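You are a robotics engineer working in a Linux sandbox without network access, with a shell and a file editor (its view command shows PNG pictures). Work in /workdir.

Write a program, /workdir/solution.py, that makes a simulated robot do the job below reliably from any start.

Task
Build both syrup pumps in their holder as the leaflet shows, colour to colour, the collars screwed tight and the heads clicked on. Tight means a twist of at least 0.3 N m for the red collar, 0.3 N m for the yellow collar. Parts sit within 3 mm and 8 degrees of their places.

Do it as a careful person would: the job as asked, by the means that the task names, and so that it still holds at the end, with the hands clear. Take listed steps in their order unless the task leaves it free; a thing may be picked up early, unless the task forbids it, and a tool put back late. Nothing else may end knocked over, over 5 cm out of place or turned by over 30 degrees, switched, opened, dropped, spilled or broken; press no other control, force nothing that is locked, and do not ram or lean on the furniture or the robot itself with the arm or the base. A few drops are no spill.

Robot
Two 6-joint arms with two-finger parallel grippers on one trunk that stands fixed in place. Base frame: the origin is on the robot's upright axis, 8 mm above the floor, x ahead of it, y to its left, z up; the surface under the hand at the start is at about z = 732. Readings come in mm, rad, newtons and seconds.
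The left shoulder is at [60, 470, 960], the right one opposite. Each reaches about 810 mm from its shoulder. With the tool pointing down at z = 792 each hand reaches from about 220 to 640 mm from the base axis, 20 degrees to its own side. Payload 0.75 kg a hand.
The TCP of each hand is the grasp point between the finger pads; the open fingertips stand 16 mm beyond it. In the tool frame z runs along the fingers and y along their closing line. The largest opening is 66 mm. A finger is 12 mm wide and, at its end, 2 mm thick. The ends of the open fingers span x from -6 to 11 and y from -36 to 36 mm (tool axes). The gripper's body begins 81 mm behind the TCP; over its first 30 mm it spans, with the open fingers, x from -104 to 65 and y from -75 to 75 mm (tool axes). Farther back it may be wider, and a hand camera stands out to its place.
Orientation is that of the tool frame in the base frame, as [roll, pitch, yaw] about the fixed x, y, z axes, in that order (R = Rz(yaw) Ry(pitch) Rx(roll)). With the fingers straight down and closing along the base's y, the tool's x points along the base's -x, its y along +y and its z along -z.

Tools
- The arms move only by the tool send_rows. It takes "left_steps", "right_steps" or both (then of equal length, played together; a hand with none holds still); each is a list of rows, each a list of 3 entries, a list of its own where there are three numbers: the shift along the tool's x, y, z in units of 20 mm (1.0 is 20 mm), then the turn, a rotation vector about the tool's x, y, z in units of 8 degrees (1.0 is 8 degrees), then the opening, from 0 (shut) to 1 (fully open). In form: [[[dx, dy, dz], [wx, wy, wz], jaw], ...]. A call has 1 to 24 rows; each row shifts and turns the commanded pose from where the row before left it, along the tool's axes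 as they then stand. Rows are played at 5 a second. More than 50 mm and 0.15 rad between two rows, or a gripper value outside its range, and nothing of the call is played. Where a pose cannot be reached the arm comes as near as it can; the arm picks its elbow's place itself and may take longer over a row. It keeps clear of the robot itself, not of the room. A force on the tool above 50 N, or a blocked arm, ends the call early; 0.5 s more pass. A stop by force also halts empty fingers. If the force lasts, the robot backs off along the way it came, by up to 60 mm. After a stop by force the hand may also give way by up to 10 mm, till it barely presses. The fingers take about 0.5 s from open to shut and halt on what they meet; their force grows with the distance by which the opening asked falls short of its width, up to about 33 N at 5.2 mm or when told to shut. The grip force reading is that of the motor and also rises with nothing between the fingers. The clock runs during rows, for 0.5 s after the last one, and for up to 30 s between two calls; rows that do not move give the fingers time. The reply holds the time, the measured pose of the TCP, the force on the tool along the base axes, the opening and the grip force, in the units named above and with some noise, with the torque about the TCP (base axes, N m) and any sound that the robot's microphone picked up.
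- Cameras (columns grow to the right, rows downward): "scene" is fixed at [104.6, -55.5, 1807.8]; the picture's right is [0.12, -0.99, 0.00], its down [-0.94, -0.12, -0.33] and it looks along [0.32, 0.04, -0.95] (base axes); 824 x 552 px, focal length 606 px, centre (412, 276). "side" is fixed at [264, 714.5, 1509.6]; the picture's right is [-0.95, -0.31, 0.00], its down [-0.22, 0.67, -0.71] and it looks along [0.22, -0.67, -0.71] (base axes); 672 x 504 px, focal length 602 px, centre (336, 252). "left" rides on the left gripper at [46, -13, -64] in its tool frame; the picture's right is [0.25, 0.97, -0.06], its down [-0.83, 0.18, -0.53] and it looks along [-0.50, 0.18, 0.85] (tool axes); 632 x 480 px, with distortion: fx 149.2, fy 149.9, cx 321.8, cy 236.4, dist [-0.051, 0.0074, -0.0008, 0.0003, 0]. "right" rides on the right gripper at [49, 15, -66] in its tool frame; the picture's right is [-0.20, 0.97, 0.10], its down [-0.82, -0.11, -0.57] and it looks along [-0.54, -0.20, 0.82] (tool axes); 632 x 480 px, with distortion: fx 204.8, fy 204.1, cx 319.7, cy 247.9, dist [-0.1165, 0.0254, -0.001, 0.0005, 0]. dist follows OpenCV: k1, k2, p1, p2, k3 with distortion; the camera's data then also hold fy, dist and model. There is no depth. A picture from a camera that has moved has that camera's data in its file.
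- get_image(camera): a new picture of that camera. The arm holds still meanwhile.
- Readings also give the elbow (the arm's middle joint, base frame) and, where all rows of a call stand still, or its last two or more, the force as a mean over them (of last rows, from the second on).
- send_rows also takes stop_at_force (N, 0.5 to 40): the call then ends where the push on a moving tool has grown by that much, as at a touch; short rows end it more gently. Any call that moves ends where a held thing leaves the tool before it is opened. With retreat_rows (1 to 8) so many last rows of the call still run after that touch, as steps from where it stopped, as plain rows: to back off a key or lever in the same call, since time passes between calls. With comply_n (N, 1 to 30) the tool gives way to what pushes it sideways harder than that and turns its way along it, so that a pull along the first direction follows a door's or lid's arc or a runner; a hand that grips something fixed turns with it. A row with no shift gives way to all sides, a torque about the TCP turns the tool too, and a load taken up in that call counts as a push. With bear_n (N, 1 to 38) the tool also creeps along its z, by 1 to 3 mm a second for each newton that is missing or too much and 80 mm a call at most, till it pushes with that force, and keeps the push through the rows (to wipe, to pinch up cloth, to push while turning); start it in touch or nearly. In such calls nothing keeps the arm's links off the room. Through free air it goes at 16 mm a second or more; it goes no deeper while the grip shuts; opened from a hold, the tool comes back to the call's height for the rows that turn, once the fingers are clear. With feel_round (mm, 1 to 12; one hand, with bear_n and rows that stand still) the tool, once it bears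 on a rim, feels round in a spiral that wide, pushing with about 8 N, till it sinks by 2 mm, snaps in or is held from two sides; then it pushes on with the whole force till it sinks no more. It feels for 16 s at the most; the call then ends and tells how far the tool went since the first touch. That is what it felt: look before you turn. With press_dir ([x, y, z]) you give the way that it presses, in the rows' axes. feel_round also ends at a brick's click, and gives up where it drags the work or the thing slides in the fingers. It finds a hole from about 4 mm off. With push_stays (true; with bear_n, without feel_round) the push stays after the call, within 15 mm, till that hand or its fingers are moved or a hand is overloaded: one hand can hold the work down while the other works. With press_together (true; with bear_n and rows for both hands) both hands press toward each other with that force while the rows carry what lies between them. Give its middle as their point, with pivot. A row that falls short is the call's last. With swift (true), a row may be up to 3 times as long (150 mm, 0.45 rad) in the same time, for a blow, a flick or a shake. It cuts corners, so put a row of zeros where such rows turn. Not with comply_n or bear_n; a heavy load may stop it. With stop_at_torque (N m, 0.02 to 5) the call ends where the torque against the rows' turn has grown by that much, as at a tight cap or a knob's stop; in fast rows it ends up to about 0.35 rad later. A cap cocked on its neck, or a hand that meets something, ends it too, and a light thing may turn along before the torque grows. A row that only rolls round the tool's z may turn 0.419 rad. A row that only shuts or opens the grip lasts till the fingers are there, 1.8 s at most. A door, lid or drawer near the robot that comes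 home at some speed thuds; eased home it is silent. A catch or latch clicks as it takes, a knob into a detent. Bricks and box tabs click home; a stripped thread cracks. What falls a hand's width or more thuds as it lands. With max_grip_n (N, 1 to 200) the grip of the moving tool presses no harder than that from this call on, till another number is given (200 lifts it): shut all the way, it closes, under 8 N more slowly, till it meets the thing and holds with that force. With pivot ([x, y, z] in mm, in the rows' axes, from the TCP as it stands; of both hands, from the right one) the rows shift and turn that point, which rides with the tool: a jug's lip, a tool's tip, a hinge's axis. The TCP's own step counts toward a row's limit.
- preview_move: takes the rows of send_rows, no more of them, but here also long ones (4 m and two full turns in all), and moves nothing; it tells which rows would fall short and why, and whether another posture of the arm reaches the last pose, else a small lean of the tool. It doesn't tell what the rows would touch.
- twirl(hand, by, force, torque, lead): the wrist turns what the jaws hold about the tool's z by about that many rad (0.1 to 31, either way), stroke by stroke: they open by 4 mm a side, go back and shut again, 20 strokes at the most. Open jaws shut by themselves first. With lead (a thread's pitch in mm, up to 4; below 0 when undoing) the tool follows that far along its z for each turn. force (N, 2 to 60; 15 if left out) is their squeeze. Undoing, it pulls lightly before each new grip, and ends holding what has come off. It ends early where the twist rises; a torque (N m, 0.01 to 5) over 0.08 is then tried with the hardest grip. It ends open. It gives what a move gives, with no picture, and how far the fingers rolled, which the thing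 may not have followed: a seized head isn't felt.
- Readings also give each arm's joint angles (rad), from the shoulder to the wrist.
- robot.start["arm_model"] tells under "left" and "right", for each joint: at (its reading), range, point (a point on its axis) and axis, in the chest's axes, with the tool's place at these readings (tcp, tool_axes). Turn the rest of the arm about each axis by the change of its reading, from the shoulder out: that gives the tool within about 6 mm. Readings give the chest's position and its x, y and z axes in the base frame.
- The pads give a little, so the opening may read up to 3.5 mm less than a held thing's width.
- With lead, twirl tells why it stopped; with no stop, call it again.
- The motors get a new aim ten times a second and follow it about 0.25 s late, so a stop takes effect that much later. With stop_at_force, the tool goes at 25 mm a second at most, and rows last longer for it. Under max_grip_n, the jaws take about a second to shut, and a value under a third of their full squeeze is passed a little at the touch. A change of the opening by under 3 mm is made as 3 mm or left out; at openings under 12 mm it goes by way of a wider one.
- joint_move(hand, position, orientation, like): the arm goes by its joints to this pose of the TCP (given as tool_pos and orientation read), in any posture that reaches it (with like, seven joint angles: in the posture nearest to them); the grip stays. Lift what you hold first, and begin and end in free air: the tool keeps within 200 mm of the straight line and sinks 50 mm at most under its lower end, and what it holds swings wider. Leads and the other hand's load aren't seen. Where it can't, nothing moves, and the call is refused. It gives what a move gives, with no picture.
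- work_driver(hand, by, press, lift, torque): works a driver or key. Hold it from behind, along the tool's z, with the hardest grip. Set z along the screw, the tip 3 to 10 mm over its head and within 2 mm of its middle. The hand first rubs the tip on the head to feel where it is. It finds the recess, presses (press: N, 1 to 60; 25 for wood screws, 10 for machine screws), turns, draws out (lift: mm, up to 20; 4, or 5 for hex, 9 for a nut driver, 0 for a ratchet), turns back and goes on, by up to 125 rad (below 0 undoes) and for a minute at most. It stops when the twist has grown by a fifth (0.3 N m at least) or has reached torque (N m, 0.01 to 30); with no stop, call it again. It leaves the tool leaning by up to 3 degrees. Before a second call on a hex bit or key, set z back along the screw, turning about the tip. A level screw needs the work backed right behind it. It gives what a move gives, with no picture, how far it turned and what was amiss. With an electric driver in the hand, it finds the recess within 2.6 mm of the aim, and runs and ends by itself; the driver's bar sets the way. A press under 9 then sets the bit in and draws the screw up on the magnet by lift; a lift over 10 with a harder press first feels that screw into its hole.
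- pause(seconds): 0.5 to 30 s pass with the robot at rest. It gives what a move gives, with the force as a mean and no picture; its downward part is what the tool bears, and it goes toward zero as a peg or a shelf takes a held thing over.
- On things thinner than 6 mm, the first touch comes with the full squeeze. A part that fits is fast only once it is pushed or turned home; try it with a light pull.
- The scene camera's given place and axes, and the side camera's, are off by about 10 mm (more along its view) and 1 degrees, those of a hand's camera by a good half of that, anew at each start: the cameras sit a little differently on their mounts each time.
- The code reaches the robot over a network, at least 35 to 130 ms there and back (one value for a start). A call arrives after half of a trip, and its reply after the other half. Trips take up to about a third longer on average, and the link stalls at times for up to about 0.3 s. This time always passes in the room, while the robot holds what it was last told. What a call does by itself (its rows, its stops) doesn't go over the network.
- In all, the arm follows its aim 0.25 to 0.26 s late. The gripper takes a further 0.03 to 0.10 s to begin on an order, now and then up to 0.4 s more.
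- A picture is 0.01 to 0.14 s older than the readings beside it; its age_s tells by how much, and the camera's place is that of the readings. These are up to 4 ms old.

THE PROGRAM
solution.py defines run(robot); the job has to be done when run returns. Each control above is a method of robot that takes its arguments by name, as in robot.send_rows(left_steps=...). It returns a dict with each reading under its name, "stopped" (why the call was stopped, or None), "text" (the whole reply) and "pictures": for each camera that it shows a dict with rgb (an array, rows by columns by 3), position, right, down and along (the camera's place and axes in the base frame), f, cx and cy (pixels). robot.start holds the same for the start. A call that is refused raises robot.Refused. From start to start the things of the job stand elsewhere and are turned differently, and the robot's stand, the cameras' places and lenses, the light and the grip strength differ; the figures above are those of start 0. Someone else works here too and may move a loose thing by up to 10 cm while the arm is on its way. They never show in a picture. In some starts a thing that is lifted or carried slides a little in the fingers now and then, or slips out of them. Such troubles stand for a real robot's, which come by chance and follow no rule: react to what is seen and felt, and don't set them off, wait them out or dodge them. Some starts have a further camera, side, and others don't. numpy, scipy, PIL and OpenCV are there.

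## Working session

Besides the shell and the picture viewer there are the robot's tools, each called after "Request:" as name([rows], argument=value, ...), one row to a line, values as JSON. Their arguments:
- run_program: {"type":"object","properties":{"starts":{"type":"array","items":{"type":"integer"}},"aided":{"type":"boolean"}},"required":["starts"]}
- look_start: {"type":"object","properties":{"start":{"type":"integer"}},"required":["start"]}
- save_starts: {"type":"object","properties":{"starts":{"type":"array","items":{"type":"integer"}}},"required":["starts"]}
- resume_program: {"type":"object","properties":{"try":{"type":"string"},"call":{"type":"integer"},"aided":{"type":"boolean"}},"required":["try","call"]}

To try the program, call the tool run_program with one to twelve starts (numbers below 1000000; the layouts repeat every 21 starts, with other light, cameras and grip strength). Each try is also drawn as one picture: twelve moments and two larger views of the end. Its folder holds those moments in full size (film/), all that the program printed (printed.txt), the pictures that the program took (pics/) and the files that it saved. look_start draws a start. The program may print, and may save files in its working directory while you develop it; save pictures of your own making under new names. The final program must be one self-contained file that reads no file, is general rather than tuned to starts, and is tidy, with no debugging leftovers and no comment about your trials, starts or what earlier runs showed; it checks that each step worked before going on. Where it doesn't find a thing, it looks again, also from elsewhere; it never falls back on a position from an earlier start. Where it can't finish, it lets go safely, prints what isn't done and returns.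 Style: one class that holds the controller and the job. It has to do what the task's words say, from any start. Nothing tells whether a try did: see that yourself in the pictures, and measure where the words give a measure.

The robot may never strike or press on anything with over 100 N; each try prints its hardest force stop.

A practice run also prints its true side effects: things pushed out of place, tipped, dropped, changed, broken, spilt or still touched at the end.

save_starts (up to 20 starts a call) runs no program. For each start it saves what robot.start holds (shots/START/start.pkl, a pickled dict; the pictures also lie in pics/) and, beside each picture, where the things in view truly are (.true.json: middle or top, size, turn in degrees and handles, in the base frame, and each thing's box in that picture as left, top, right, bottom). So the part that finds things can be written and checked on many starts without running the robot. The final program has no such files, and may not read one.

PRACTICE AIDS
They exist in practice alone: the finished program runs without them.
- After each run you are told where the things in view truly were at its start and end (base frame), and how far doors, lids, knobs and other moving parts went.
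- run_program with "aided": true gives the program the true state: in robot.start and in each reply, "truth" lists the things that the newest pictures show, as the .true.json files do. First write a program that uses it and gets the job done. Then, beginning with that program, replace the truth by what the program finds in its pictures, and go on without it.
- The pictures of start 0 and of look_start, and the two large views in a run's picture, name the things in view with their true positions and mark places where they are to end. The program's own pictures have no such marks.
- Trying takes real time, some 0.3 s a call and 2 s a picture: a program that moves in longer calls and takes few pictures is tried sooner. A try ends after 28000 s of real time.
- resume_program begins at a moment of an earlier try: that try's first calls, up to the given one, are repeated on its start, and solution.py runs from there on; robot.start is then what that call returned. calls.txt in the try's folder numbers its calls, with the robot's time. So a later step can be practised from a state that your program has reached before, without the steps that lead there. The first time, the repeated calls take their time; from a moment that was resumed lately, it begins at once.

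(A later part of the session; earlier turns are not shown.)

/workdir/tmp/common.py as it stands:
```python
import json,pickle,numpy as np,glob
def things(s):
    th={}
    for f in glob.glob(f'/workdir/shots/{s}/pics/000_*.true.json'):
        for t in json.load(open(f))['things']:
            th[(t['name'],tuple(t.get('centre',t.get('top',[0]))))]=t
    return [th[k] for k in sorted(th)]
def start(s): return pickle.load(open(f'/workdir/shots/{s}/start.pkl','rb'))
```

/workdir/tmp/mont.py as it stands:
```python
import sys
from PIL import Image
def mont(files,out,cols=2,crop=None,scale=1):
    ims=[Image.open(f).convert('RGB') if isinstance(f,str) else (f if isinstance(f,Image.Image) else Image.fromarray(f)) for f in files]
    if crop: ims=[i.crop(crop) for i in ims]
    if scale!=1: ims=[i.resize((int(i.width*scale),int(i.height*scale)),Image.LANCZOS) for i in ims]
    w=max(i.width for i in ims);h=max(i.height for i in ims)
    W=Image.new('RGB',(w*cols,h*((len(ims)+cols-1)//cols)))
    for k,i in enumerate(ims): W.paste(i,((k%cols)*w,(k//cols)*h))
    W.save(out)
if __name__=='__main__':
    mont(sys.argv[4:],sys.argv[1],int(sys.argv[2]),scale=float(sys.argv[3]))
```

View /workdir/tmp/a.png

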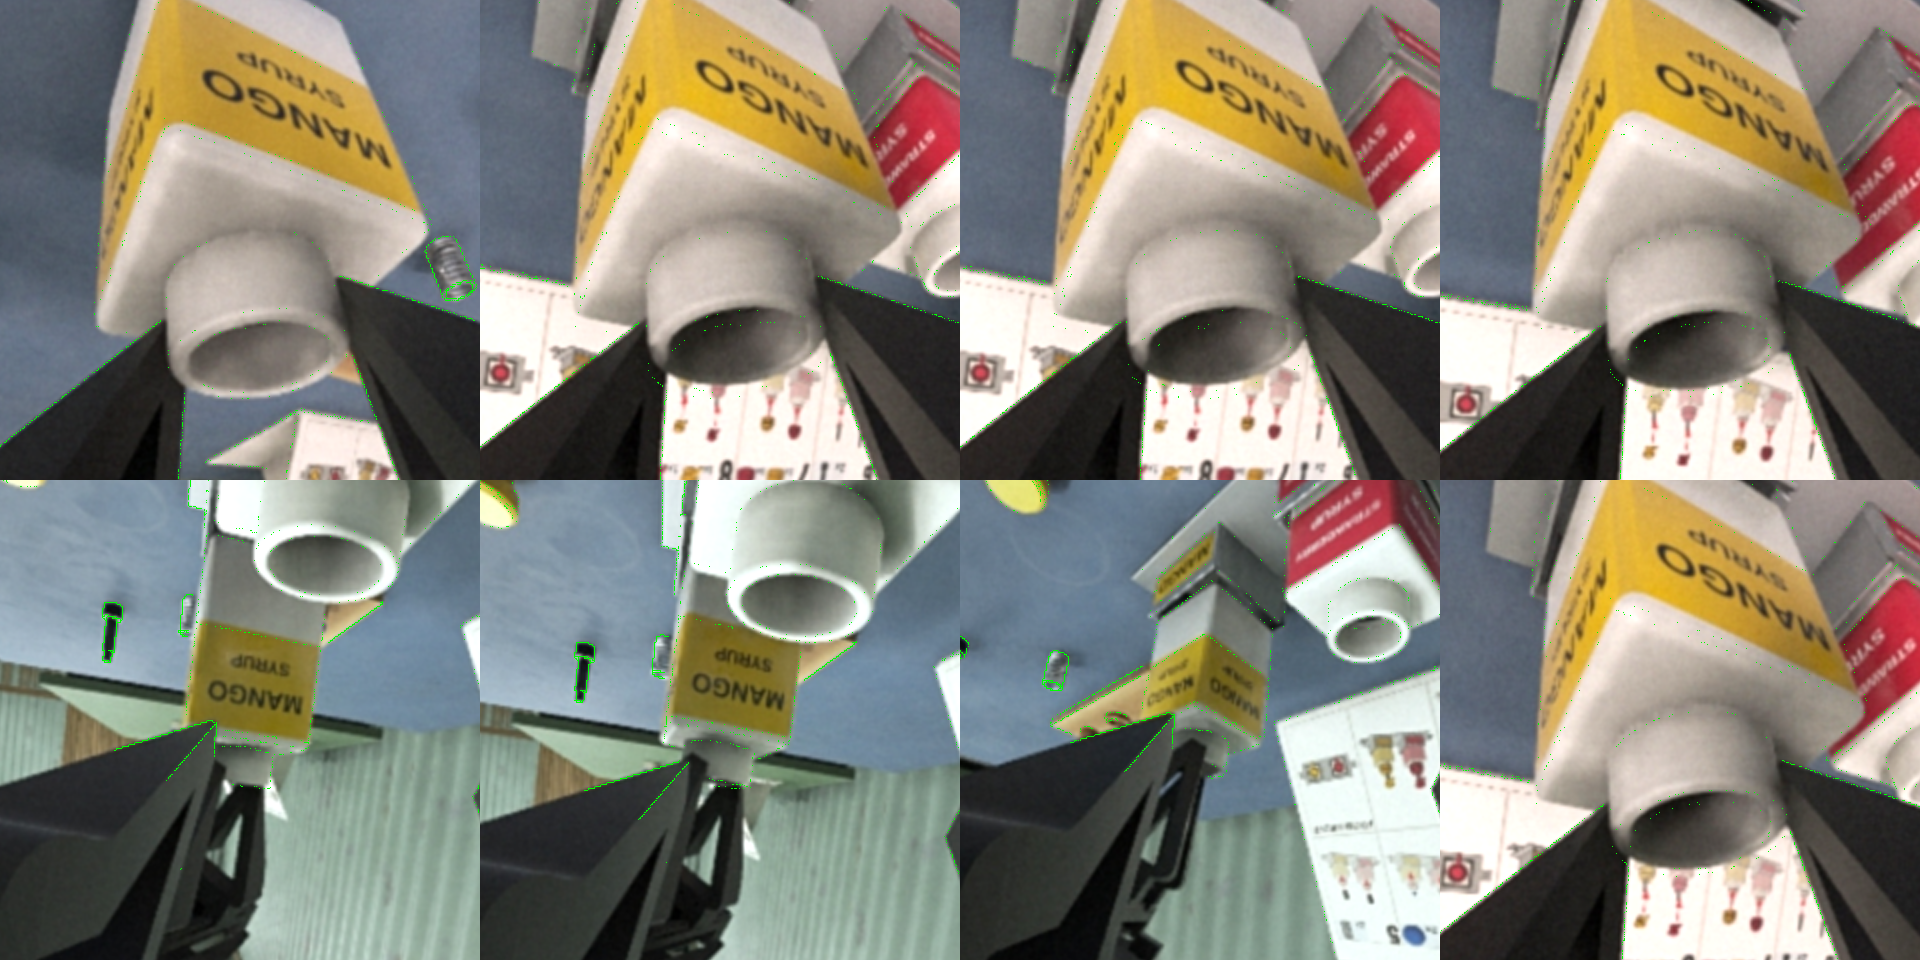

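```bash
cd /workdir && cat src/55_look.py; sed -n 150,307p src/30_vision.py
```

```text
    # ------------------------------------------------------------ looking round

    def survey(self):
        """Calibrates both arms on the bold things, and finds everything on the table."""
        for arm in self.arms.values():
            self.take_command(arm)
        self.withdraw()
        views = [self.snap('scene')]
        self.map_table(views)
        self.search(views, [one for one in self.missing if one.colour or one.kind == 'rack'], 0.55)
        for arm in self.arms.values():
            for x, y, z, heading, tilt in SURVEY:
                with suppress(RuntimeError):
                    self.travel(arm, shift(x, y * arm.side, z)
                                @ attitude(np.radians(heading * arm.side), np.radians(tilt)))
                views.append(self.snap(arm.hand))
            self.rest(arm)
            self.calibrate(views[-len(SURVEY):])
        for thing in list(self.things):
            self.forget(thing)
        self.map_table(views)
        self.search(views, list(self.missing))
        if not self.all_of('holder'):
            views += self.sweep(TABLE_SPOTS)
            self.search(views, list(self.missing))
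        if not self.all_of('holder'):
            raise LookupError('the holder is not to be seen')
        self.read_labels(views)

    def read_labels(self, views):
        """Sees which pocket of the holder bears which colour."""
        holder = self.all_of('holder')[0]
        labels = apply(holder.pose, self.scale * np.array(
            [[(-29.7, side * y, z) for y in range(28, 73, 4) for z in (11, 18, 26)]
             for side in (1, -1)]))
        hues = np.hstack([self.hues_at(view, labels) % EXPLAINED for view in views])
        holder.colour = max(COLOURS, key=lambda one: (hues == HUES.index(one)).sum(1) @ (1, -1))

    def vantage(self, arm, point, distances, slopes, liking=0, keep_off=None):
        """Takes a hand's camera to look at a point, if it can.

        The earlier distances and slopes of the line of sight are preferred; liking rates the
        headings.
        """
        mount = self.mounts[arm.hand].pose
        hands = turn(1, np.radians(np.arange(-8, 45, 10))) @ shift(-mount[:3, 3])
        hands = hands[project(self.lenses[arm.hand], (hands @ mount)[:, 2, :3])[:, 1] > 80]
        tools = np.array([shift(point) @ attitude(HEADINGS, np.radians(slope))
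                          @ shift(PAD - distance * Z) @ hands[:, None]
                          for distance in distances for slope in slopes])
        ranks = np.indices(tools.shape[:3])
        merits = self.merits(arm, shift(-15 * Z) @ tools, 66, self.relief(), 15)
        merits += liking + 3 * (1 + tools[..., 2, 2]) - 0.25 * ranks[0] - 0.3 * ranks[1]
        for k in np.argsort(-merits.ravel())[:np.sum(merits > -9)]:
            tool = tools.reshape(-1, 4, 4)[k]
            if (keep_off is None or self.gap_to_other(arm, tool, keep_off) > 55
                    and self.route(arm, tool) is not None):
                self.travel(arm, tool)
                return True
        return False

    def watch(self, arm, point, tools):
        """Brings the other hand to look on from the side while this one moves through poses."""
        heading = np.arctan2(*(tools[0][1::-1, 2] - tools[0][1::-1, 0]))
        ahead = 0.85 * (arm.held.kind == 'ball')             # from the side, a finger would hide it
        self.vantage(self.other(arm), point, (150, 190, 240, 300, 400), (60, 50, 38),
                     -2.5 * (abs(np.cos(HEADINGS - heading)) - ahead) ** 2, np.array(tools))

    def sweep(self, spots):
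        """Fresh views of these spots on the table, from changing sides."""
        self.withdraw()
        views = [self.snap('scene')]
        for arm in self.arms.values():
            for k, spot in enumerate(spot for spot in spots if (spot[1] > 0) == (arm.side > 0)):
                if self.vantage(arm, np.r_[spot, 0], (270, 340), (15, 30, 45),
                                2 * np.cos(HEADINGS - 2.4 * k)):
                    views.append(self.snap(arm.hand))
                    self.absorb(views[-1], self.landmarks())
            self.rest(arm)
        return views

    def look_for(self, thing):
        """Looks for a missing thing: round where it was last, then anew on the whole table."""
        last, views = thing.pose[:2, 3], []
        thing.sought += 1
        if last.any():
            views += self.sweep(last + 70 * turn(2, HEADINGS[::7])[:, :2, 0])
            self.search(views, list(self.missing))
        for spots in (TABLE_SPOTS, TABLE_SPOTS[::-1] + 60):
            if thing in self.missing:
                views += self.sweep(spots + 30 * (1 - thing.sought))
                for one in self.loose_parts() + self.all_of('rack'):
                    self.forget(one)
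                self.search(views, list(self.missing))
        kind, colour = self.steps()[0]
        if (thing in self.missing and thing.kind == kind and kind in DROPPED_IN
                and norm(last - self.mouth(colour)[:2]) < 20):
            self.count_in(thing, colour)                     # it slipped out over its barrel

    def doubted(self):
        """Loose things that the cameras have failed to show where they were."""
        return [thing for thing in self.loose_parts() + self.all_of('rack') if thing.doubt > 1]

    def look(self, thing, *arms):
        """Updates the state from these hands' cameras; tells how well they show the thing."""
        views = [self.snap(arm.hand) for arm in arms]
        for view in views:
            for outline in self.absorb(view, [one for one in self.landmarks() if one is not thing]):
                if outline.length > 30:
                    gone = outline.score < SEEN and self.likeness(view, outline) < 0.25
                    outline.thing.doubt = outline.thing.doubt + 1 if gone else 0
        start, best_score, best = self.remember(), -1, None
        for slack in (0.4, 1.5, 4):
            self.recall(start)
            self.loosen([thing], 0, (0, 0, 0.05 * slack * (PARTS[thing.kind].period > 10)),
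                        self.pose_of(thing))
            if thing.arm:
                self.loosen([thing], slack * np.array([1, 0.3, 1]),
                            slack * np.array([0.008, 0.04, 0.008]), self.tool(thing.arm) @ shift(PAD))
            elif abs(thing.pose[2, 2]) < 0.9:
                self.loosen([thing], slack * np.array([1, 1, 0.5]), 0.02 * slack)
            else:
                self.loosen([thing], slack * np.array([1, 1, 1 if thing.pump else 0.1]),
                            slack * np.array([0.005, 0.005, 0.02]))
            score = self.confirm(thing, views)
            if score > max(best_score + 0.05 + 0.03 * slack, SEEN) or best is None:
                best_score, best = score, self.remember()
            if score > 0.65:
                break
        self.recall(best)
        return best_score

    def check_held(self, arm):
        """Sees from both hands how the held thing sits in the fingers."""
        if not self.grips(arm):
            raise RuntimeError(f'the {arm.held.kind} is not between the fingers')
        if self.look(arm.held, self.other(arm), arm) < SEEN:
            raise RuntimeError(f'the {arm.held.kind} has shifted in the fingers')

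def draw(view, items, up, low, high):
    """Ray-casts items (model, pose from the camera, size, light) over a box of pixels."""
    rays = view.lens.rays[FINE * low[1]:FINE * high[1], FINE * low[0]:FINE * high[0]]
    depth = np.full(rays.shape[:2], np.inf, F32)
    owner = np.full(rays.shape[:2], -1, np.int8)
    rgb = np.empty(rays.shape, F32)
    rgb[:] = TABLE_PAINT
    casters = {'hull': cast_hull, 'sphere': cast_sphere, 'tube': cast_tube}

    def window(points):
        start, end = (np.clip(pixel_box(view.lens, points, 2), low, high) - low) * FINE
        return np.s_[start[1]:end[1], start[0]:end[0]] if (end > start).all() else None

    for index, (shape, pose, size, light) in enumerate(items):
        if len(shape.solids) > 1 and window(apply(pose, size * shape.box)) is None:
            continue
        for solid in shape.solids:
            part = window(apply(pose, size * solid.points))
            if part is None:
                continue
            axes = pose[:3, :3] @ solid.pose[:3, :3]
            eye = -apply(pose, size * solid.pose[:3, 3]) @ axes / size
            with np.errstate(all='ignore'):
                near, facing = casters[solid.form](solid, eye.astype(F32),
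                                                   cv2.transform(rays[part], axes.T / size),
                                                   (up @ axes).astype(F32))
            hit = near < depth[part]
            depth[part][hit], owner[part][hit] = near[hit], index
            rgb[part][hit] = np.outer(0.72 + 0.28 * facing[hit], F32(PAINT[solid.paint]) * light)
    image = cv2.transform(cv2.resize(rgb, tuple(high - low), interpolation=cv2.INTER_AREA),
                          OPPONENT * view.table / TABLE_PAINT)
    image = cv2.GaussianBlur(image, (0, 0), 0.9)
    return Record(low=low, depth=depth, owner=owner, rgb=rgb, images=(image, tint(image)))


def outlines(lens, drawing, modes):
    """For the first items of a drawing, points on their unhidden edges (or None).

    An item's mode tells whether it is matched in the plain picture (0) or in the tinted one (1).
    """
    depth, owner, rgb = drawing.depth, drawing.owner, drawing.rgb
    height, width = depth.shape
    found = []
    for dy, dx in ((0, 1), (1, 0)):
        step = cv2.transform(cv2.absdiff(rgb[dy:, dx:], rgb[:height - dy, :width - dx]),
                             np.ones((1, 3)))
        y, x = np.nonzero(step > 25)
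        behind = depth[y, x] > depth[y + dy, x + dx]
        shade = ((owner[y, x] == owner[y + dy, x + dx])
                 & (step[y, x] < 0.7 * (rgb[y, x] + rgb[y + dy, x + dx]).sum(1) / 2))
        found.append(np.c_[x + dx * behind, y + dy * behind, x + dx / 2, y + dy / 2, shade])
    found = np.random.default_rng(0).permutation(np.vstack(found))
    found = found[((found[:, :2] > 6 * FINE)
                   & (found[:, :2] < np.array([width, height]) - 7 * FINE)).all(1)]
    columns, rows = found[:, :2].astype(int).T
    slopes = {mode: gradients(drawing.images[mode]) for mode in set(modes)}
    result = []
    for index, mode in enumerate(modes):
        mine = np.flatnonzero(owner[rows, columns] == index)
        x, y = columns[mine], rows[mine]
        free = np.ones(len(mine), bool)
        for dx, dy in itertools.product((-3 * FINE, 0, 3 * FINE), repeat=2):
            other = owner[y + dy, x + dx]
            free &= (other == index) | (depth[y + dy, x + dx] > depth[y, x] - 3)
        chosen = mine[free][:240]
        if len(chosen) < 16:
            result.append(None)
            continue
        pixels = (found[chosen, 2:4] + 0.5) / FINE - 0.5
        gx, gy = np.split(sample(slopes[mode], pixels[None])[0], 2, axis=1)
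        angle = 0.5 * np.arctan2(2 * (gx * gy).sum(1), (gx * gx - gy * gy).sum(1))
        pixels = pixels + drawing.low
        result.append(Record(
            pixels=pixels, normals=np.c_[np.cos(angle), np.sin(angle)], slopes=np.c_[gx, gy],
            points=unproject(lens, pixels) * depth[rows[chosen], columns[chosen], None],
            trust=1 - 0.75 * found[chosen, 4], length=free.sum() / FINE / 1.27, mode=mode))
    return result


def likely_shifts(image, outline, radius):
    """The few shifts at which an outline fits a picture best, each with its score."""
    spots = np.round(outline.pixels[:110]).astype(int)
    low, high = spots.min(0) - radius, spots.max(0) + radius + 1
    field = gradients(sample(image, np.dstack(np.meshgrid(*map(np.arange, low, high)))))
    field /= np.sqrt((field * field).sum(2, keepdims=True) + 16)
    strength = norm(outline.slopes[:110], axis=1) + 1e-6
    weights = np.minimum(strength, 12) * outline.trust[:110]
    span = 2 * radius + 1
    score = sum(field[y:y + span, x:x + span] @ (slope * weight) for (x, y), slope, weight
                in zip(spots - low - radius, outline.slopes, weights / weights.sum() / strength))
    y, x = np.nonzero((score >= cv2.dilate(score, np.ones((5, 5)))) & (score > 0.2))
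    return [(np.array([x[k], y[k]]) - radius, score[y[k], x[k]])
            for k in np.argsort(-score[y, x])[:4]]


def agreeing_shifts(options, spread, worths):
    """Chooses at most one shift for each outline so that they suit their joint covariance."""
    pairs = [(k, offset, worths[k] * (score - 0.2))
             for k, shifts in enumerate(options) for offset, score in shifts]
    best_total, best = 0, {}
    for seed in sorted(pairs, key=lambda pair: -pair[2])[:6]:
        mean, cover, chosen, total, left = np.zeros(len(spread)), spread, {}, 0, [seed]
        while left:
            gains = []
            for k, offset, worth in left:
                own = slice(2 * k, 2 * k + 2)
                distance = (offset - mean[own]) @ np.linalg.solve(cover[own, own],
                                                                  offset - mean[own])
                gains.append(worth - distance / 2 if distance < 20 else -1)
            if max(gains) <= 0:
                break
            k, offset, _ = left[np.argmax(gains)]
            own = slice(2 * k, 2 * k + 2)
            gain = cover[:, own] @ inverse(cover[own, own])
            mean, cover = mean + gain @ (offset - mean[own]), cover - gain @ cover[own]
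            chosen[k], total = offset, total + max(gains)
            left = [pair for pair in pairs if pair[0] not in chosen]
        if total > best_total:
            best_total, best = total, chosen
    return best


def edge_offsets(image, drawing, outline, offset, reach):
    """How far along its normal each drawn edge point is seen, and how alike it looks there."""
    half, steps = 5, int(2 * reach)
    along = outline.normals[:, None, ::-1] * (-1, 1)

    def profile(source, pixels, extent):
        line = (pixels[:, None] + (np.arange(-extent, extent + 2)[:, None] - 0.5) / 2
                * outline.normals[:, None])
        return np.diff(sum(sample(source, line + k * along) for k in (-1, 0, 1)), axis=1) / 1.5

    drawn = profile(drawing.images[outline.mode], outline.pixels - drawing.low, half)
    seen = np.lib.stride_tricks.sliding_window_view(
        profile(image, outline.pixels + offset, half + steps), 2 * half + 1, axis=1)
    taper = np.hanning(2 * half + 3)[1:-1].astype(F32) / (half + 1)
    energy = np.einsum('njc,j->n', drawn * drawn, taper)[:, None] + 1e-6
    alike = (np.einsum('njc,nkcj->nk', drawn * taper[:, None], seen)
             / np.sqrt(energy * (np.einsum('nkcj,j->nk', seen * seen, taper) + 4 + energy / 20)))
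    before, here, after = alike[:, :-2], alike[:, 1:-1], alike[:, 2:]
    places = np.arange(1 - steps, steps)
    peaks = np.where((here >= before) & (here >= after), here, 0)
    best = np.arange(len(alike)), np.argmax(peaks - 0.1 * (places / steps) ** 2, 1)
    fraction = (before - after)[best] / np.minimum(2 * (before + after - 2 * here)[best], -1e-6)
    quality = np.clip((peaks[best] - 0.4) / 0.4, 0, 1)
    return ((places[best[1]] + np.clip(fraction, -1, 1)) / 2 + outline.normals @ offset, quality,
            np.minimum(np.sqrt(energy[:, 0]) / 8, 1) * outline.trust)


def pixel_rates(lens, points, directions, origin):
    """How pixels move along directions as a thing shifts, turns and grows before the camera."""
    here = project(lens, points)
    rates = np.stack([((project(lens, points + 0.01 * axis) - here) * directions).sum(1) * 100
                      for axis in (X, Y, Z)], 1)
    return np.c_[rates, np.cross(points, rates), ((points - origin) * rates).sum(1)]
```

```bash
cd /workdir && cat dev/harness.py; cat src/45_find.py
```

```text
"""dev wrapper: logging, checkpoints, truth"""
import os; os.environ['OPENBLAS_NUM_THREADS']='1'
import sys,pickle,time,re,json,traceback; sys.path[:0]=['/workdir/dev','/workdir/tmp']
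from off import *
cv2.setNumThreads(1)
class Proxy:
    def __init__(s,r,n=0): s.r=r; s.n=n; s.start=r.start; s.Refused=r.Refused; s.truth=r.start.get('truth') or []; s.rgb=None; s.known=[]
    def __getattr__(s,name):
        f=getattr(s.r,name)
        def g(**kw):
            s.n+=1; out=f(**kw)
            if name=='get_image': s.truth=out.get('truth') or []; s.rgb=out['pictures'][kw['camera']]['rgb']; s.known=s.truth+s.known[:150]
            else:
                if out.get('stopped'): print(f'  [{s.n}] STOP',out['stopped'])
                ex=[l for l in out['text'].split('\n') if not re.match(r'(left|right)(_| joints allow)|time_s|chest|stops so far|stopped in',l) and l.strip()]
                ex=[l for l in ex if not re.match(r'\d+ rows? (was |were )?played\.?$|Done\.?$',l)]
                if ex and s.verbose: print(f'  [{s.n}]',' | '.join(ex)[:400])
            return out
        return g
    verbose=True
def dump(b,path,**extra):
    d={k:v for k,v in b.__dict__.items() if k not in('robot','lenses','reply','views')}
    pickle.dump((d,{k:Record(**{a:x for a,x in vars(l).items() if a!='rays'}) for k,l in b.lenses.items()},extra),open(path,'wb'))
class Lax(pickle.Unpickler):
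    def find_class(s,m,n): return type('Old',(),{'__new__':lambda c,*a:0}) if n=='Part' else super().find_class(m,n)
def load(p): return Lax(open(p,'rb')).load()
def restore(cls,path,robot=None):
    d,L,extra=load(path); b=cls.__new__(cls); b.__dict__.update(d); b.robot=robot; b.views=[]
    b.lenses={k:make_lens(dict(rgb=np.zeros((l.size[1],l.size[0])),dist=l.dist,f=l.focal[0],fy=l.focal[1],cx=l.centre[0]+.5,cy=l.centre[1]+.5)) for k,l in L.items()}
    for t in b.things+b.missing: vars(t).setdefault('doubt',0); vars(t).setdefault('sought',0)
    vars(b).setdefault('knocks',0); vars(b).setdefault('mishaps',[])
    return b,extra
class Dev(PumpBuilder):
    def checkpoint(s,tag=''):
        dump(s,f'ck_{s.robot.n}.pkl'); s.say('CHECKPOINT',tag)
    def snap(s,camera):
        v=super().snap(camera); v.n=s.robot.n; os.makedirs('v',exist_ok=True)
        cv2.imwrite(f'v/{v.n}.jpg',s.robot.rgb[...,::-1],[cv2.IMWRITE_JPEG_QUALITY,97,cv2.IMWRITE_JPEG_SAMPLING_FACTOR,cv2.IMWRITE_JPEG_SAMPLING_FACTOR_444])
        dump(s,f'v/{v.n}.pkl',camera=camera,joints=v.joints,widths=v.widths); return v
    def centre(s,t):
        m=model(t.kind,t.colour); return apply(s.pose_of(t),m.middle*s.scale)-s.stand.pose[:3,3]
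    def err(s,t):
        c=s.centre(t); T=[x for x in s.robot.truth if t.kind in x['name']]
        return (min(T,key=lambda x:norm(x['centre']-c)),c) if T else (None,c)
    def tr(s,t):
        x,c=s.err(t); P=s.pose_of(t)
        out=f"{t.kind} at {P[:3,3].round(1)} ax {np.degrees(np.arcsin(P[:2,2])).round(1)}"+(f' yaw {np.degrees(yaw_of(P)):.0f}' if t.kind in('head','bottle') else '')
        return out+(f" ERR {(x['centre']-c).round(1)}"+(f" tyaw {x['yaw']}" if t.kind in('head','bottle') else '') if x else '')
    def say(s,*a): print(f'[{s.robot.n} {s.reply["time_s"]:.0f}s]',*a)
    def look(s,t,*arms):
        s.tries=[]; before=t.pose; r=super().look(t,*arms); d=untwist(inverse(before)@t.pose)
        s.say(f'  look{len(arms)} {r:.2f}',np.round(s.tries,2).tolist(),s.tr(t),f'moved {norm(d[:3]):.1f} {np.degrees(norm(d[3:])):.1f}'); return r
    tries=[]
    def confirm(s,*a):
        r=super().confirm(*a); s.tries.append(r); return r
    def find(s,t,V,nd):
        s.tries=[]; r=super().find(t,V,nd)
        if len(V)>1: s.robot.truth=list(s.robot.known); s.say(f'find {r:.2f}',s.tr(t) if r else t.kind+' MISSING')
        return r
    def plan(s,t,c,direct=True):
        t0=time.time(); r=super().plan(t,c,direct); s.say('plan',t.kind,c,f'{r.merit:.1f}',r.arm.hand,f'tilt {np.degrees(np.arccos(-r.tool[2,2])):.0f} g{r.grip.level}',None if r.stopover is None else untwist(r.stopover),f'{time.time()-t0:.1f}s'); return r
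    def set_jaws(s,a,o,**k):
        super().set_jaws(a,o,**k)
        if o==0: s.say('  grip',a.width,s.reply[a.hand+'_grasp_force'])
    def settle(s,a,T,point=PAD,**k):
        n=s.robot.n; e0=apply(s.tool(a),point)-apply(T,point); super().settle(a,T,point,**k); s.say('  settle',e0.round(1),'->',(apply(s.tool(a),point)-apply(T,point)).round(1),s.robot.n-n)
    trace=None
    def play(s,a,path,*x,**k):
        try: super().play(a,path,*x,**k)
        finally:
            if s.trace is not None: s.trace.append((s.tool(a)[2,3],a.force[2]))
    def lower(s,a,end,*x,**k):
        s.trace=[]; r=super().lower(a,end,*x,**k); s.say('  lower',*[f'{z-end[2,3]:.1f}/{f:.0f}N' for z,f in s.trace],'xy',(s.tool(a)-end)[:2,3].round(1)); s.trace=None; return r
    def press(s,a,*x):
        s.trace=[]; z0=s.tool(a)[2,3]; r=super().press(a,*x); s.say('  press',*[f'{z-z0:.1f}/{f:.0f}N' for z,f in s.trace]); s.trace=None; return r
    def stroke(s,a,c,T,span,tw):
        n=len(tw); r=super().stroke(a,c,T,span,tw); s.say('  stroke',a.hand,f'{np.degrees(r):.0f}',*[int(100*x) for x in tw[n:]],'w',a.width,'off',(s.tool(a)-s.tool(a,a.aim))[:3,3].round(1)); return r
    def vantage(s,a,*x):
        r=super().vantage(a,*x)
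        if not r: s.say('  no vantage',a.hand)
        return r
    resumed=False
    def survey(s):
        if not s.resumed: super().survey(); s.say('scale',round(s.scale,3),s.all_of('holder')[0].colour)
    def attempt(s,k,c,n):
        s.checkpoint(f'{k} {c} {n}'); super().attempt(k,c,n)
    def look_for(s,t):
        s.say('!! look_for',t.kind,t.pose[:3,3].round()); super().look_for(t)
def main(robot,cls=Dev):
    import resource
    out=sys.stdout; sys.stdout=open('log.txt','w',buffering=1); st=os.getcwd().split('start')[-1]
    try:
        if robot.start['time_s']>1:
            path=json.load(open('/workdir/dev/resume.json'))[st]; b,_=restore(cls,path,Proxy(robot,int(path.split('_')[-1][:-4]))); b.resumed=True; b.take_readings(robot.start)
        else: b=cls(Proxy(robot))
        b.build()
    except Exception: traceback.print_exc(file=sys.stdout)
    u=resource.getrusage(0); print('END cpu',round(u.ru_utime),'MB',u.ru_maxrss//1000); sys.stdout=out
def load_view(run,n,cls=None):
    b,e=restore(cls or PumpBuilder,f'{run}/v/{n}.pkl'); return b,view_of(b,run,n)
def view_of(b,run,n):
    e=load(f'{run}/v/{n}.pkl')[2]; rgb=np.ascontiguousarray(cv2.imread(f'{run}/v/{n}.jpg')[...,::-1]); v=Record(lens=b.lenses[e['camera']],rgb=rgb,n=n,**e)
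    v.image,v.table=develop(rgb,v.lens,b.camera_pose(v)); v.hues=classify(v.image,v.table); v.images=(v.image,tint(v.image)); return v

    # ------------------------------------------------------------ finding

    def calibrate(self, views):
        """Fits a hand's first views.  They can lock on wrongly, so each gets a turn to lead."""
        mean = Record(**vars(views[0]))                      # here only the fingers stay sharp
        mean.images = np.mean([view.images for view in views], 0)
        self.absorb(mean, self.fingers(mean))
        start, best_score, best = self.remember(), -1, None
        for lead in range(len(views)):
            self.recall(start)
            scores = [outline.score for view in views[lead:] + views[:lead]
                      for outline in self.absorb(view, self.landmarks() + self.fingers(view))
                      if outline.thing.kind != 'finger']
            if sum(scores) / (len(scores) + 1) > best_score:
                best_score, best = sum(scores) / (len(scores) + 1), self.remember()
            if best_score > 0.62:
                break
        self.recall(best)

    def landmarks(self):
        return [thing for thing in self.things if thing.kind != 'leaflet'
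                and not (thing.pump and thing.kind in DROPPED_IN)]

    def fingers(self, view):
        return [piece for piece in self.robot_pieces(view)
                if piece.kind == 'finger' and piece.arm.hand == view.camera]

    def forget(self, thing):
        if thing.arm:
            self.hand_over(thing, None)
        thing.pump, thing.doubt, thing.sought = None, 0, 0
        self.things.remove(thing)
        self.missing = sorted(self.missing + [thing], key=lambda one: one.slot.start)

    def search(self, views, things, needed=0.27):
        """Looks for missing things in the parts of these views that nothing known explains."""
        for view in views:
            cells = (ground_spots(view.lens, self.camera_pose(view), 1) - GRID[0, 0]) / GRID_CELL
            beyond = cv2.remap(self.table, F32(cells), None, cv2.INTER_NEAREST) == 0
            view.hues %= EXPLAINED
            view.hues[beyond & (view.hues != TABLE)] += EXPLAINED
            self.explain(view, self.sight(view, [], whole=True)[0])
        for thing in things:
            self.things.append(thing)
            (self.missing if self.find(thing, views, needed) else self.things).remove(thing)

    def explain(self, view, drawing):
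        if drawing is not None:
            drawn, seen = self.hues_of(view, drawing)
            for hue in range(TABLE):
                near = cv2.dilate(np.uint8(drawn == hue), np.ones((7, 7)))
                seen[(seen == hue) & (near > 0)] += EXPLAINED

    def hues_of(self, view, drawing):
        (x, y), (height, width) = drawing.low, drawing.images[0].shape[:2]
        return classify(drawing.images[0], view.table), view.hues[y:y + height, x:x + width]

    def likeness(self, view, outline):
        """The share of a thing's drawn pixels that are seen in their hue."""
        drawn, seen = self.hues_of(view, outline.drawing)
        own = outline.drawing.owner[::FINE, ::FINE] == outline.index
        return ((drawn == seen) + 0.6 * (drawn + EXPLAINED == seen))[own].sum() / max(own.sum(), 1)

    def find(self, thing, views, needed):
        """Tries the likely poses of a thing, and keeps the one that the views bear out best."""
        start, best_score, best = self.remember(), needed, None
        for pose in self.likely_poses(thing, views) + self.open_seats(thing):
            if thing.kind == 'leaflet':
                self.size_up(thing, pose, views)
                return 1
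            if best_score > 0.6 and norm((pose - best[0])[:2, 3]) > 60:
                continue
            handicap = 0.06 * (pose[2, 2] < 0.5) + 0.15 * (pose[2, 3] > 60)
            score = self.try_pose(thing, pose, views, best_score + handicap) - handicap
            if score > best_score and self.stands_out(thing, views):
                best_score, best = score, (pose, self.remember())
            self.recall(start)
        if best is None:
            return 0
        self.recall(best[1])
        if thing.kind == 'rack':
            self.tell_ends(thing, views)
        for view in views:
            self.explain(view, self.sight(view, [thing])[0])
        return best_score

    def try_pose(self, thing, pose, views, needed):
        """Fits a thing from a rough pose.  One that lies may lean on another, so it gets two goes."""
        start, reach = self.remember(), 5 + model(thing.kind, thing.colour).radius / 8
        lean = 0.1 if abs(pose[2, 2]) < 0.5 else 0.03 if pose[2, 3] > 60 else 0.004
        self.put(thing, pose, (reach, reach, 0.4 + 20 * lean), (lean, lean, 0.15))
        score = self.confirm(thing, views, needed - lean, min(len(views), 2))
        if lean > 0.01 and score > needed - 0.15:
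            pose = thing.pose
            self.recall(start)
            self.put(thing, pose, (3, 3, 2), 0.06)
            score = self.confirm(thing, views, needed, min(len(views), 2))
        return score

    def open_seats(self, thing):
        """The poses in which a part may have fallen onto a pump."""
        return [self.drop_off(kind, colour)[0] @ turn(2, yaw) for kind, colour in self.steps()[:2]
                if kind == thing.kind and kind not in ('bottle', *DROPPED_IN)
                for yaw in HEADINGS[:PARTS[kind].period // 10:2]]

    def tell_ends(self, rack, views):
        """A rack's ends look much alike; the ball is on its front one."""
        spots = self.scale * corners((83, -2, 23), (87, 2, 27))[None]
        self.put(rack, max(rack.pose @ turn(2, [0, np.pi]), key=lambda pose: sum(
            np.sum(self.hues_at(view, apply(pose, spots)) % EXPLAINED == HUES.index('blue'))
            for view in views)), (5, 5, 0.5), (0.004, 0.004, 0.03))
        self.confirm(rack, views)

    def size_up(self, leaflet, pose, views):
        """The leaflet has a size of its own: its foot is where the views show no table."""
        spots = np.dstack(np.mgrid[-40:40:2, -300:300:2, :1][..., 0])
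        patches = cv2.connectedComponents(np.uint8(~self.bare(views, apply(pose, spots))))[1]
        foot = (patches == patches[-1, 150]) & (patches > 0)
        span = spots[-1, foot[-8:].all(0), 1]
        if 170 < len(span) < 250:
            leaflet.size = 2 * len(span) / 425
            pose = pose @ shift(40 - 2 * np.median(foot[:, 70:230].sum(0)), span.mean(), 0)
        self.put(leaflet, pose, (3, 3, 0), (0, 0.01, 0.02))
        start = self.remember()
        self.confirm(leaflet, views[::2])
        pose = leaflet.pose
        self.recall(start)
        leaflet.pose = pose
        self.search(views, [])

    def confirm(self, thing, views, needed=0, least_views=0.4):
        """Fits a thing to the views, the best first, as long as its mean score can still do."""
        total = weight = 0
        for view in sorted(views, key=lambda view: -self.worth(view, thing)):
            for outline in self.absorb(view, [thing]):
                share = min(outline.length / 40, 1)
                total += share * outline.score * np.sqrt(self.likeness(view, outline))
                weight += share
            if total + 0.7 < needed * weight:
                break
        return total / max(weight, least_views)

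    def middle_of(self, thing):
        return apply(self.pose_of(thing),
                     self.size_of(thing) * model(thing.kind, thing.colour).middle)

    def stands_out(self, thing, views):
        """A find must not lie in another part, nor only where known things explain the views."""
        middle = self.middle_of(thing)
        spots = (apply(thing.pose, self.scale * skin(thing.kind, thing.colour)) + middle) / 2
        return (max(np.mean(self.hues_at(view, spots[None]) < TABLE) for view in views) > 0.45
                and all(norm(middle - self.middle_of(other)) > 11
                        for other in self.things if other is not thing and other.kind in PARTS))

    def worth(self, view, thing):
        """How large a view shows a thing; little if its hue isn't there."""
        spot = apply(self.pose_of(thing), LOOKS[thing.kind].cuts[0] * self.scale * Z)
        camera = self.camera_pose(view)
        hue = self.hues_at(view, spot[None, None])[0, 0]
        there = hue == HUES.index(LOOKS[thing.kind].hue or thing.colour)
        return (hue != UNSEEN) * (0.3 + there) * view.lens.focal[0] / norm(spot - camera[:3, 3])

    def hues_at(self, view, points):
        """The hues in which a view shows an array of points; UNSEEN outside the picture."""
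        local = apply(inverse(self.camera_pose(view)), points)
        return cv2.remap(view.hues, project(view.lens, local).astype(F32), None, cv2.INTER_NEAREST,
                         borderValue=UNSEEN)

    def ground(self, thing):
        """The height at which a thing would rest in each cell of the search grid."""
        heights = np.zeros(GRID.shape[:2], F32)
        for base in self.all_of('holder') + self.all_of('rack') if thing.kind in PARTS else ():
            solids = model(base.kind, base.colour).solids
            for solid in solids[:2 if (base.kind, thing.kind) == ('rack', 'ball') else 1]:
                cloud = apply(base.pose, self.scale * solid.points)
                fill(heights, (cloud[:, :2] - GRID[0, 0]) / GRID_CELL,
                     self.scale * solid.points[:, 2].max())
        return heights

    def bare(self, views, points):
        """At which of these points some of the views show the bare table."""
        return np.mean([self.hues_at(view, points) == TABLE for view in views], 0) > 0.15

    def map_table(self, views):
        """Marks the cells of the search grid that lie on the table top."""
        bare = np.uint8(self.bare(views, np.pad(GRID, [(0, 0), (0, 0), (0, 1)])))
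        patches = cv2.connectedComponents(cv2.erode(bare, np.ones((9, 9))))[1]
        largest = patches == np.bincount(patches[patches > 0]).argmax()
        self.table = np.zeros_like(bare)
        fill(self.table, np.argwhere(largest)[:, ::-1], 1)

    def search_area(self, thing):
        if thing.kind == 'holder' or not self.all_of('holder'):
            return (abs(GRID - (520, 0)) < (160, 400)).all(-1)

        def within(frame, low, high):
            local = (GRID - frame[:2, 3]) @ frame[:2, :2]
            return ((local > low) & (local < high)).all(-1)

        if thing.kind == 'leaflet':
            return within(self.all_of('holder')[0].pose, (150, -500), (420, 500))
        area = (self.table > 0) & (GRID[..., 0] > PLATFORM[-1, 0] + 22)
        for leaflet in self.all_of('leaflet'):
            area &= ~within(leaflet.pose, (-12, -240), (400, 240))
        return area

    def resting(self, thing, pitch):
        """The pose in which a thing rests over the origin at a pitch."""
        shape, size = model(thing.kind, thing.colour), self.size_of(thing)
        rest = turn(1, np.radians(pitch)) @ shift(-size * shape.middle)
        lowest = min(apply(rest, size * solid.points)[:, 2].min() for solid in shape.solids)
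        rest[2, 3] -= lowest / (1.08 if pitch % 180 and thing.kind != 'bottle' else 1)
        return rest

    def evidence(self, views, hue, heights):
        """How far the views agree on something unexplained, best of this hue, in each cell."""
        hues = np.array([self.hues_at(view, np.dstack([GRID, heights])) for view in views])
        asked = (hues < UNSEEN).sum(0) + 0.3 * (hues > UNSEEN).sum(0)
        given = 0.6 * (hues == HUES.index(hue)) + 0.4 * (hues < TABLE)
        return F32(given.sum(0) / np.maximum(asked, 0.7 + 0.3 * len(views)))

    def likely_poses(self, thing, views):
        """Poses at which the evidence fills a few level cuts through the thing."""
        looks, shape, size = LOOKS[thing.kind], model(thing.kind, thing.colour), self.size_of(thing)
        ground, area, ranked = self.ground(thing), self.search_area(thing), []
        for pitch in looks.rests[:len(views)]:
            rest = self.resting(thing, pitch)
            poses = turn(2, np.radians(range(0, 360, 20) if pitch % 180 else looks.yaws)) @ rest
            levels = apply(rest, size * np.outer(looks.cuts[:1 if pitch % 180 else None], Z))[:, 2]
            votes = 0
            for level in levels:
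                share = self.evidence(views, looks.hue or thing.colour, ground + level)
                clouds = [size * solid.points for solid in shape.solids
                          if np.ptp(np.sign(apply(rest, size * solid.points)[:, 2] - level))]
                votes += area / len(levels) * np.array([cv2.filter2D(share, -1, footprint_filter(
                    [apply(pose, cloud) for cloud in clouds])) for pose in poses])
            for _ in range(6):
                cell = np.unravel_index(votes.max(0).argmax(), area.shape)
                here = votes[:, cell[0], cell[1]]
                ranked += [(here[k], shift(*GRID[cell], ground[cell]) @ poses[k])
                           for k in np.argsort(-here)[:5 if thing.kind == 'bottle' else 4]]
                votes[:, norm(GRID - GRID[cell], axis=2) < 0.5 * shape.radius + 10] = 0
        ranked.sort(key=lambda entry: -entry[0])
        return [pose for vote, pose in ranked if vote > max(0.06, 0.35 * ranked[0][0])]
```

```bash
cd /workdir && export OPENBLAS_NUM_THREADS=1; ls dev; ls runs | tr '\n' ' '; cat dev/off.py | head -40; cat dev/relook.py 2>/dev/null | head -50; du -sh runs; df -h . | tail -1
```

```text
__pycache__
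base0.py
build.sh
dropsim.py
exp1.py
exp2.py
exp3.py
exp4.py
exp5.py
exp6.py
exp7.py
exp8.py
harness.py
lg.sh
off.py
plansim.py
relook.py
rend0.py
resume.json
resurvey.py
show.py
sol.py
stub.py
sub.py
summ.py
002_start1 004_start1 005_start1 005_start10 005_start18 006_start0 007_start42 007_start43 007_start44 007_start45 007_start46 007_start47 007_start48 007_start49 007_start50 007_start51 007_start53 007_start54 008_start1 009_start1 010_start1 011_start1 011_start22 012_start1 012_start22 012_start43 013_start1 014_start1 015_start1 016_start1 017_start2 017_start4 017_start7 018_start0 018_start1 018_start4 018_start7 019_start1 020_start1 021_start1 022_start1 023_start1 024_start1 025_start1 026_start0 026_start13 026_start14 026_start3 026_start6 026_start8 027_start6 028_start23 028_start27 028_start28 028_start34 028_start35 028_start36 029_start34 030_start25 030_start26 030_start30 030_start31 030_start34 030_start35 031_start26 031_start32 031_start33 031_start37 031_start38 031_start39 032_start21 032_start29 032_start32 032_start39 032_start40 032_start41 import sys,pickle,time; sys.path[:0]=['/workdir/dev','/workdir/tmp']
from sol import *
import sol
from common import things as truth_things
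from mont import mont
np.set_printoptions(precision=2,suppress=True,linewidth=200)
SC={0: 1.048, 1: 1.07, 2: 1.009, 3: 1.048, 4: 0.961, 5: 1.04, 6: 0.93, 7: 0.943, 8: 0.974, 9: 0.952, 10: 1.0, 11: 0.978, 12: 0.939, 13: 1.035, 14: 0.935, 15: 1.07, 16: 0.957, 17: 0.97, 18: 1.057, 19: 1.022, 20: 1.078}
class Fake:
    def __init__(s,L):
        s.L=L; rd=dict(L[0]['read']); pics={}
        for c in ('scene','left','right'):
            d=next(d for d in L if d['cam']==c); pics[c]=d
            if c!='scene': rd.update({k:v for k,v in d['read'].items() if k.startswith(c)})
        s.start=dict(rd,pictures=pics,text='')
    def get_image(s,camera): return {'pictures':{camera:s.cur}}
def load(path,cls=None):
    L=pickle.load(open(path+'/log.pkl','rb')); r=Fake(L); b=(cls or PumpBuilder)(r); V=[]
    for d in L:
        if d['cam']=='side': continue
        r.cur=d; b.take_readings(dict(d['read'],text='')); v=b.snap(d['cam']); V.append(v)
    return b,V,[t for d in L for t in d['truth']]
def truth(s,extra=()):
    T=[]
    for t in list(truth_things(s%21))+list(extra):
        if not any(u['name']==t['name'] and norm(np.subtract(u['centre'],t['centre'])[:2])<15 for u in T): T.append(t)
    return T
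def unopp(im): return np.clip(cv2.transform(im,np.linalg.inv(OPPONENT))*1.25,0,255).astype(np.uint8)
def overlay(b,v,wanted=None,k=1,box=None):
    d,seen=b.sight(v,wanted or b.things); im=cv2.resize(unopp(v.images[0]),None,fx=k,fy=k,interpolation=cv2.INTER_CUBIC)
    for o in seen:
        for u in o.pixels:
            x,y=np.round((u+.5)*k-.5).astype(int); im[y,x]=(0,255,0)
    return im if box is None else im[box[1]*k:box[3]*k,box[0]*k:box[2]*k]
def true_poses(T,sc):
    zs={}
    out=[]
    for t in T:
        n=t['name'].split(); kind=n[-1]; col={'red':'red','strawberry':'red','mango':'yellow','yellow':'yellow'}.get(n[0]); yaw=np.radians(t['yaw']); c=np.array(t['centre'],float)
        if kind=='head': c=c+turn(2,yaw)[:3,1]*13.5*sc; yaw+=np.pi/2
        if kind=='leaflet': yaw+=np.pi/2; c=c-turn(2,yaw)[:3,0]*t['size'][1]/2
"""replays logged looks under variants"""
import sys; sys.path.insert(0,'/workdir/dev')
from harness import *
import glob,sol
from multiprocessing import Pool
class RL(Dev):
    def snap(s,cam): return view_of(s,s.run,s.q.pop(0))
    def say(s,*a): pass
    def tr(s,t): return ''
def looks(globs,kind):
    out=[]
    for run in [r for g in globs for r in sorted(glob.glob('/workdir/runs/'+g))]:
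        L=[]
        for l in open(run+'/log.txt'):
            m=re.match(r'\[(\d+) \d+s\]\s+look(\d) ([\d.]+) \[.*?\] (\w+) at \[(.*?)\].*ERR \[(.*?)\]',l)
            if m: L.append(Record(run=run,n=int(m[1]),k=int(m[2]),score=float(m[3]),kind=m[4],at=np.array(m[5].split(),float),err=np.array(m[6].split(),float)))
        G=[x for x in L if x.score>.55 and x.kind not in('spring','head')]
        for x in L:
            if x.kind==kind and G:
                w=np.array([1/(30+norm(g.at-x.at))**2/(50+abs(g.n-x.n)) for g in G]); A=np.array([np.r_[1,(g.at-x.at)[:2]/100] for g in G]); w/=w.sum()
                x.gauge=np.linalg.solve(A.T*w@A+np.diag([0,.01,.01]),A.T*w@np.array([g.err for g in G]))[0]; out.append(x)
    return out
def replay(x):
    b,_=restore(RL,f'{x.run}/v/{x.n}.pkl'); b.run=x.run; b.q=list(range(x.n-x.k+1,x.n+1)); b.reply={'time_s':0}
    for t in b.things+b.missing: t.doubt=0
    t=min(b.all_of(x.kind),key=lambda t:norm(b.pose_of(t)[:3,3]-x.at)); s=b.look(t,*list(b.arms.values())[:x.k])
    return s,x.err-x.gauge-(b.pose_of(t)[:3,3]-x.at),('held' if t.arm else 'pump' if t.pump else 'loose')+str(x.k)
def compare(globs,kind,variants,worst=0):
    global job
    def job(x):
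        R=[]
        for f in variants: f(); R.append(replay(x))
        return R
    X_=looks(globs,kind)
    with Pool(2) as p: R=p.map(job,X_)
    for c in sorted({r[0][2] for r in R}):
        S=np.array([[q[0] for q in r] for r in R if r[0][2]==c]); E=np.array([[norm(q[1][:2]) for q in r] for r in R if r[0][2]==c])
        print(kind,c,len(S),'score p10',np.percentile(S,10,0),'p50',np.median(S,0),'| err p50',np.median(E,0).round(1),'p90',np.percentile(E,90,0).round(1))
    for x,r in sorted(zip(X_,R),key=lambda p:min(q[0] for q in p[1]))[:worst]: print('  ',x.run[14:],x.n,r[0][2],np.array([q[0] for q in r]),np.array([norm(q[1]) for q in r]).round(1))
7.9G	runs
/dev/vda        252G   16G   66G  20% /
```

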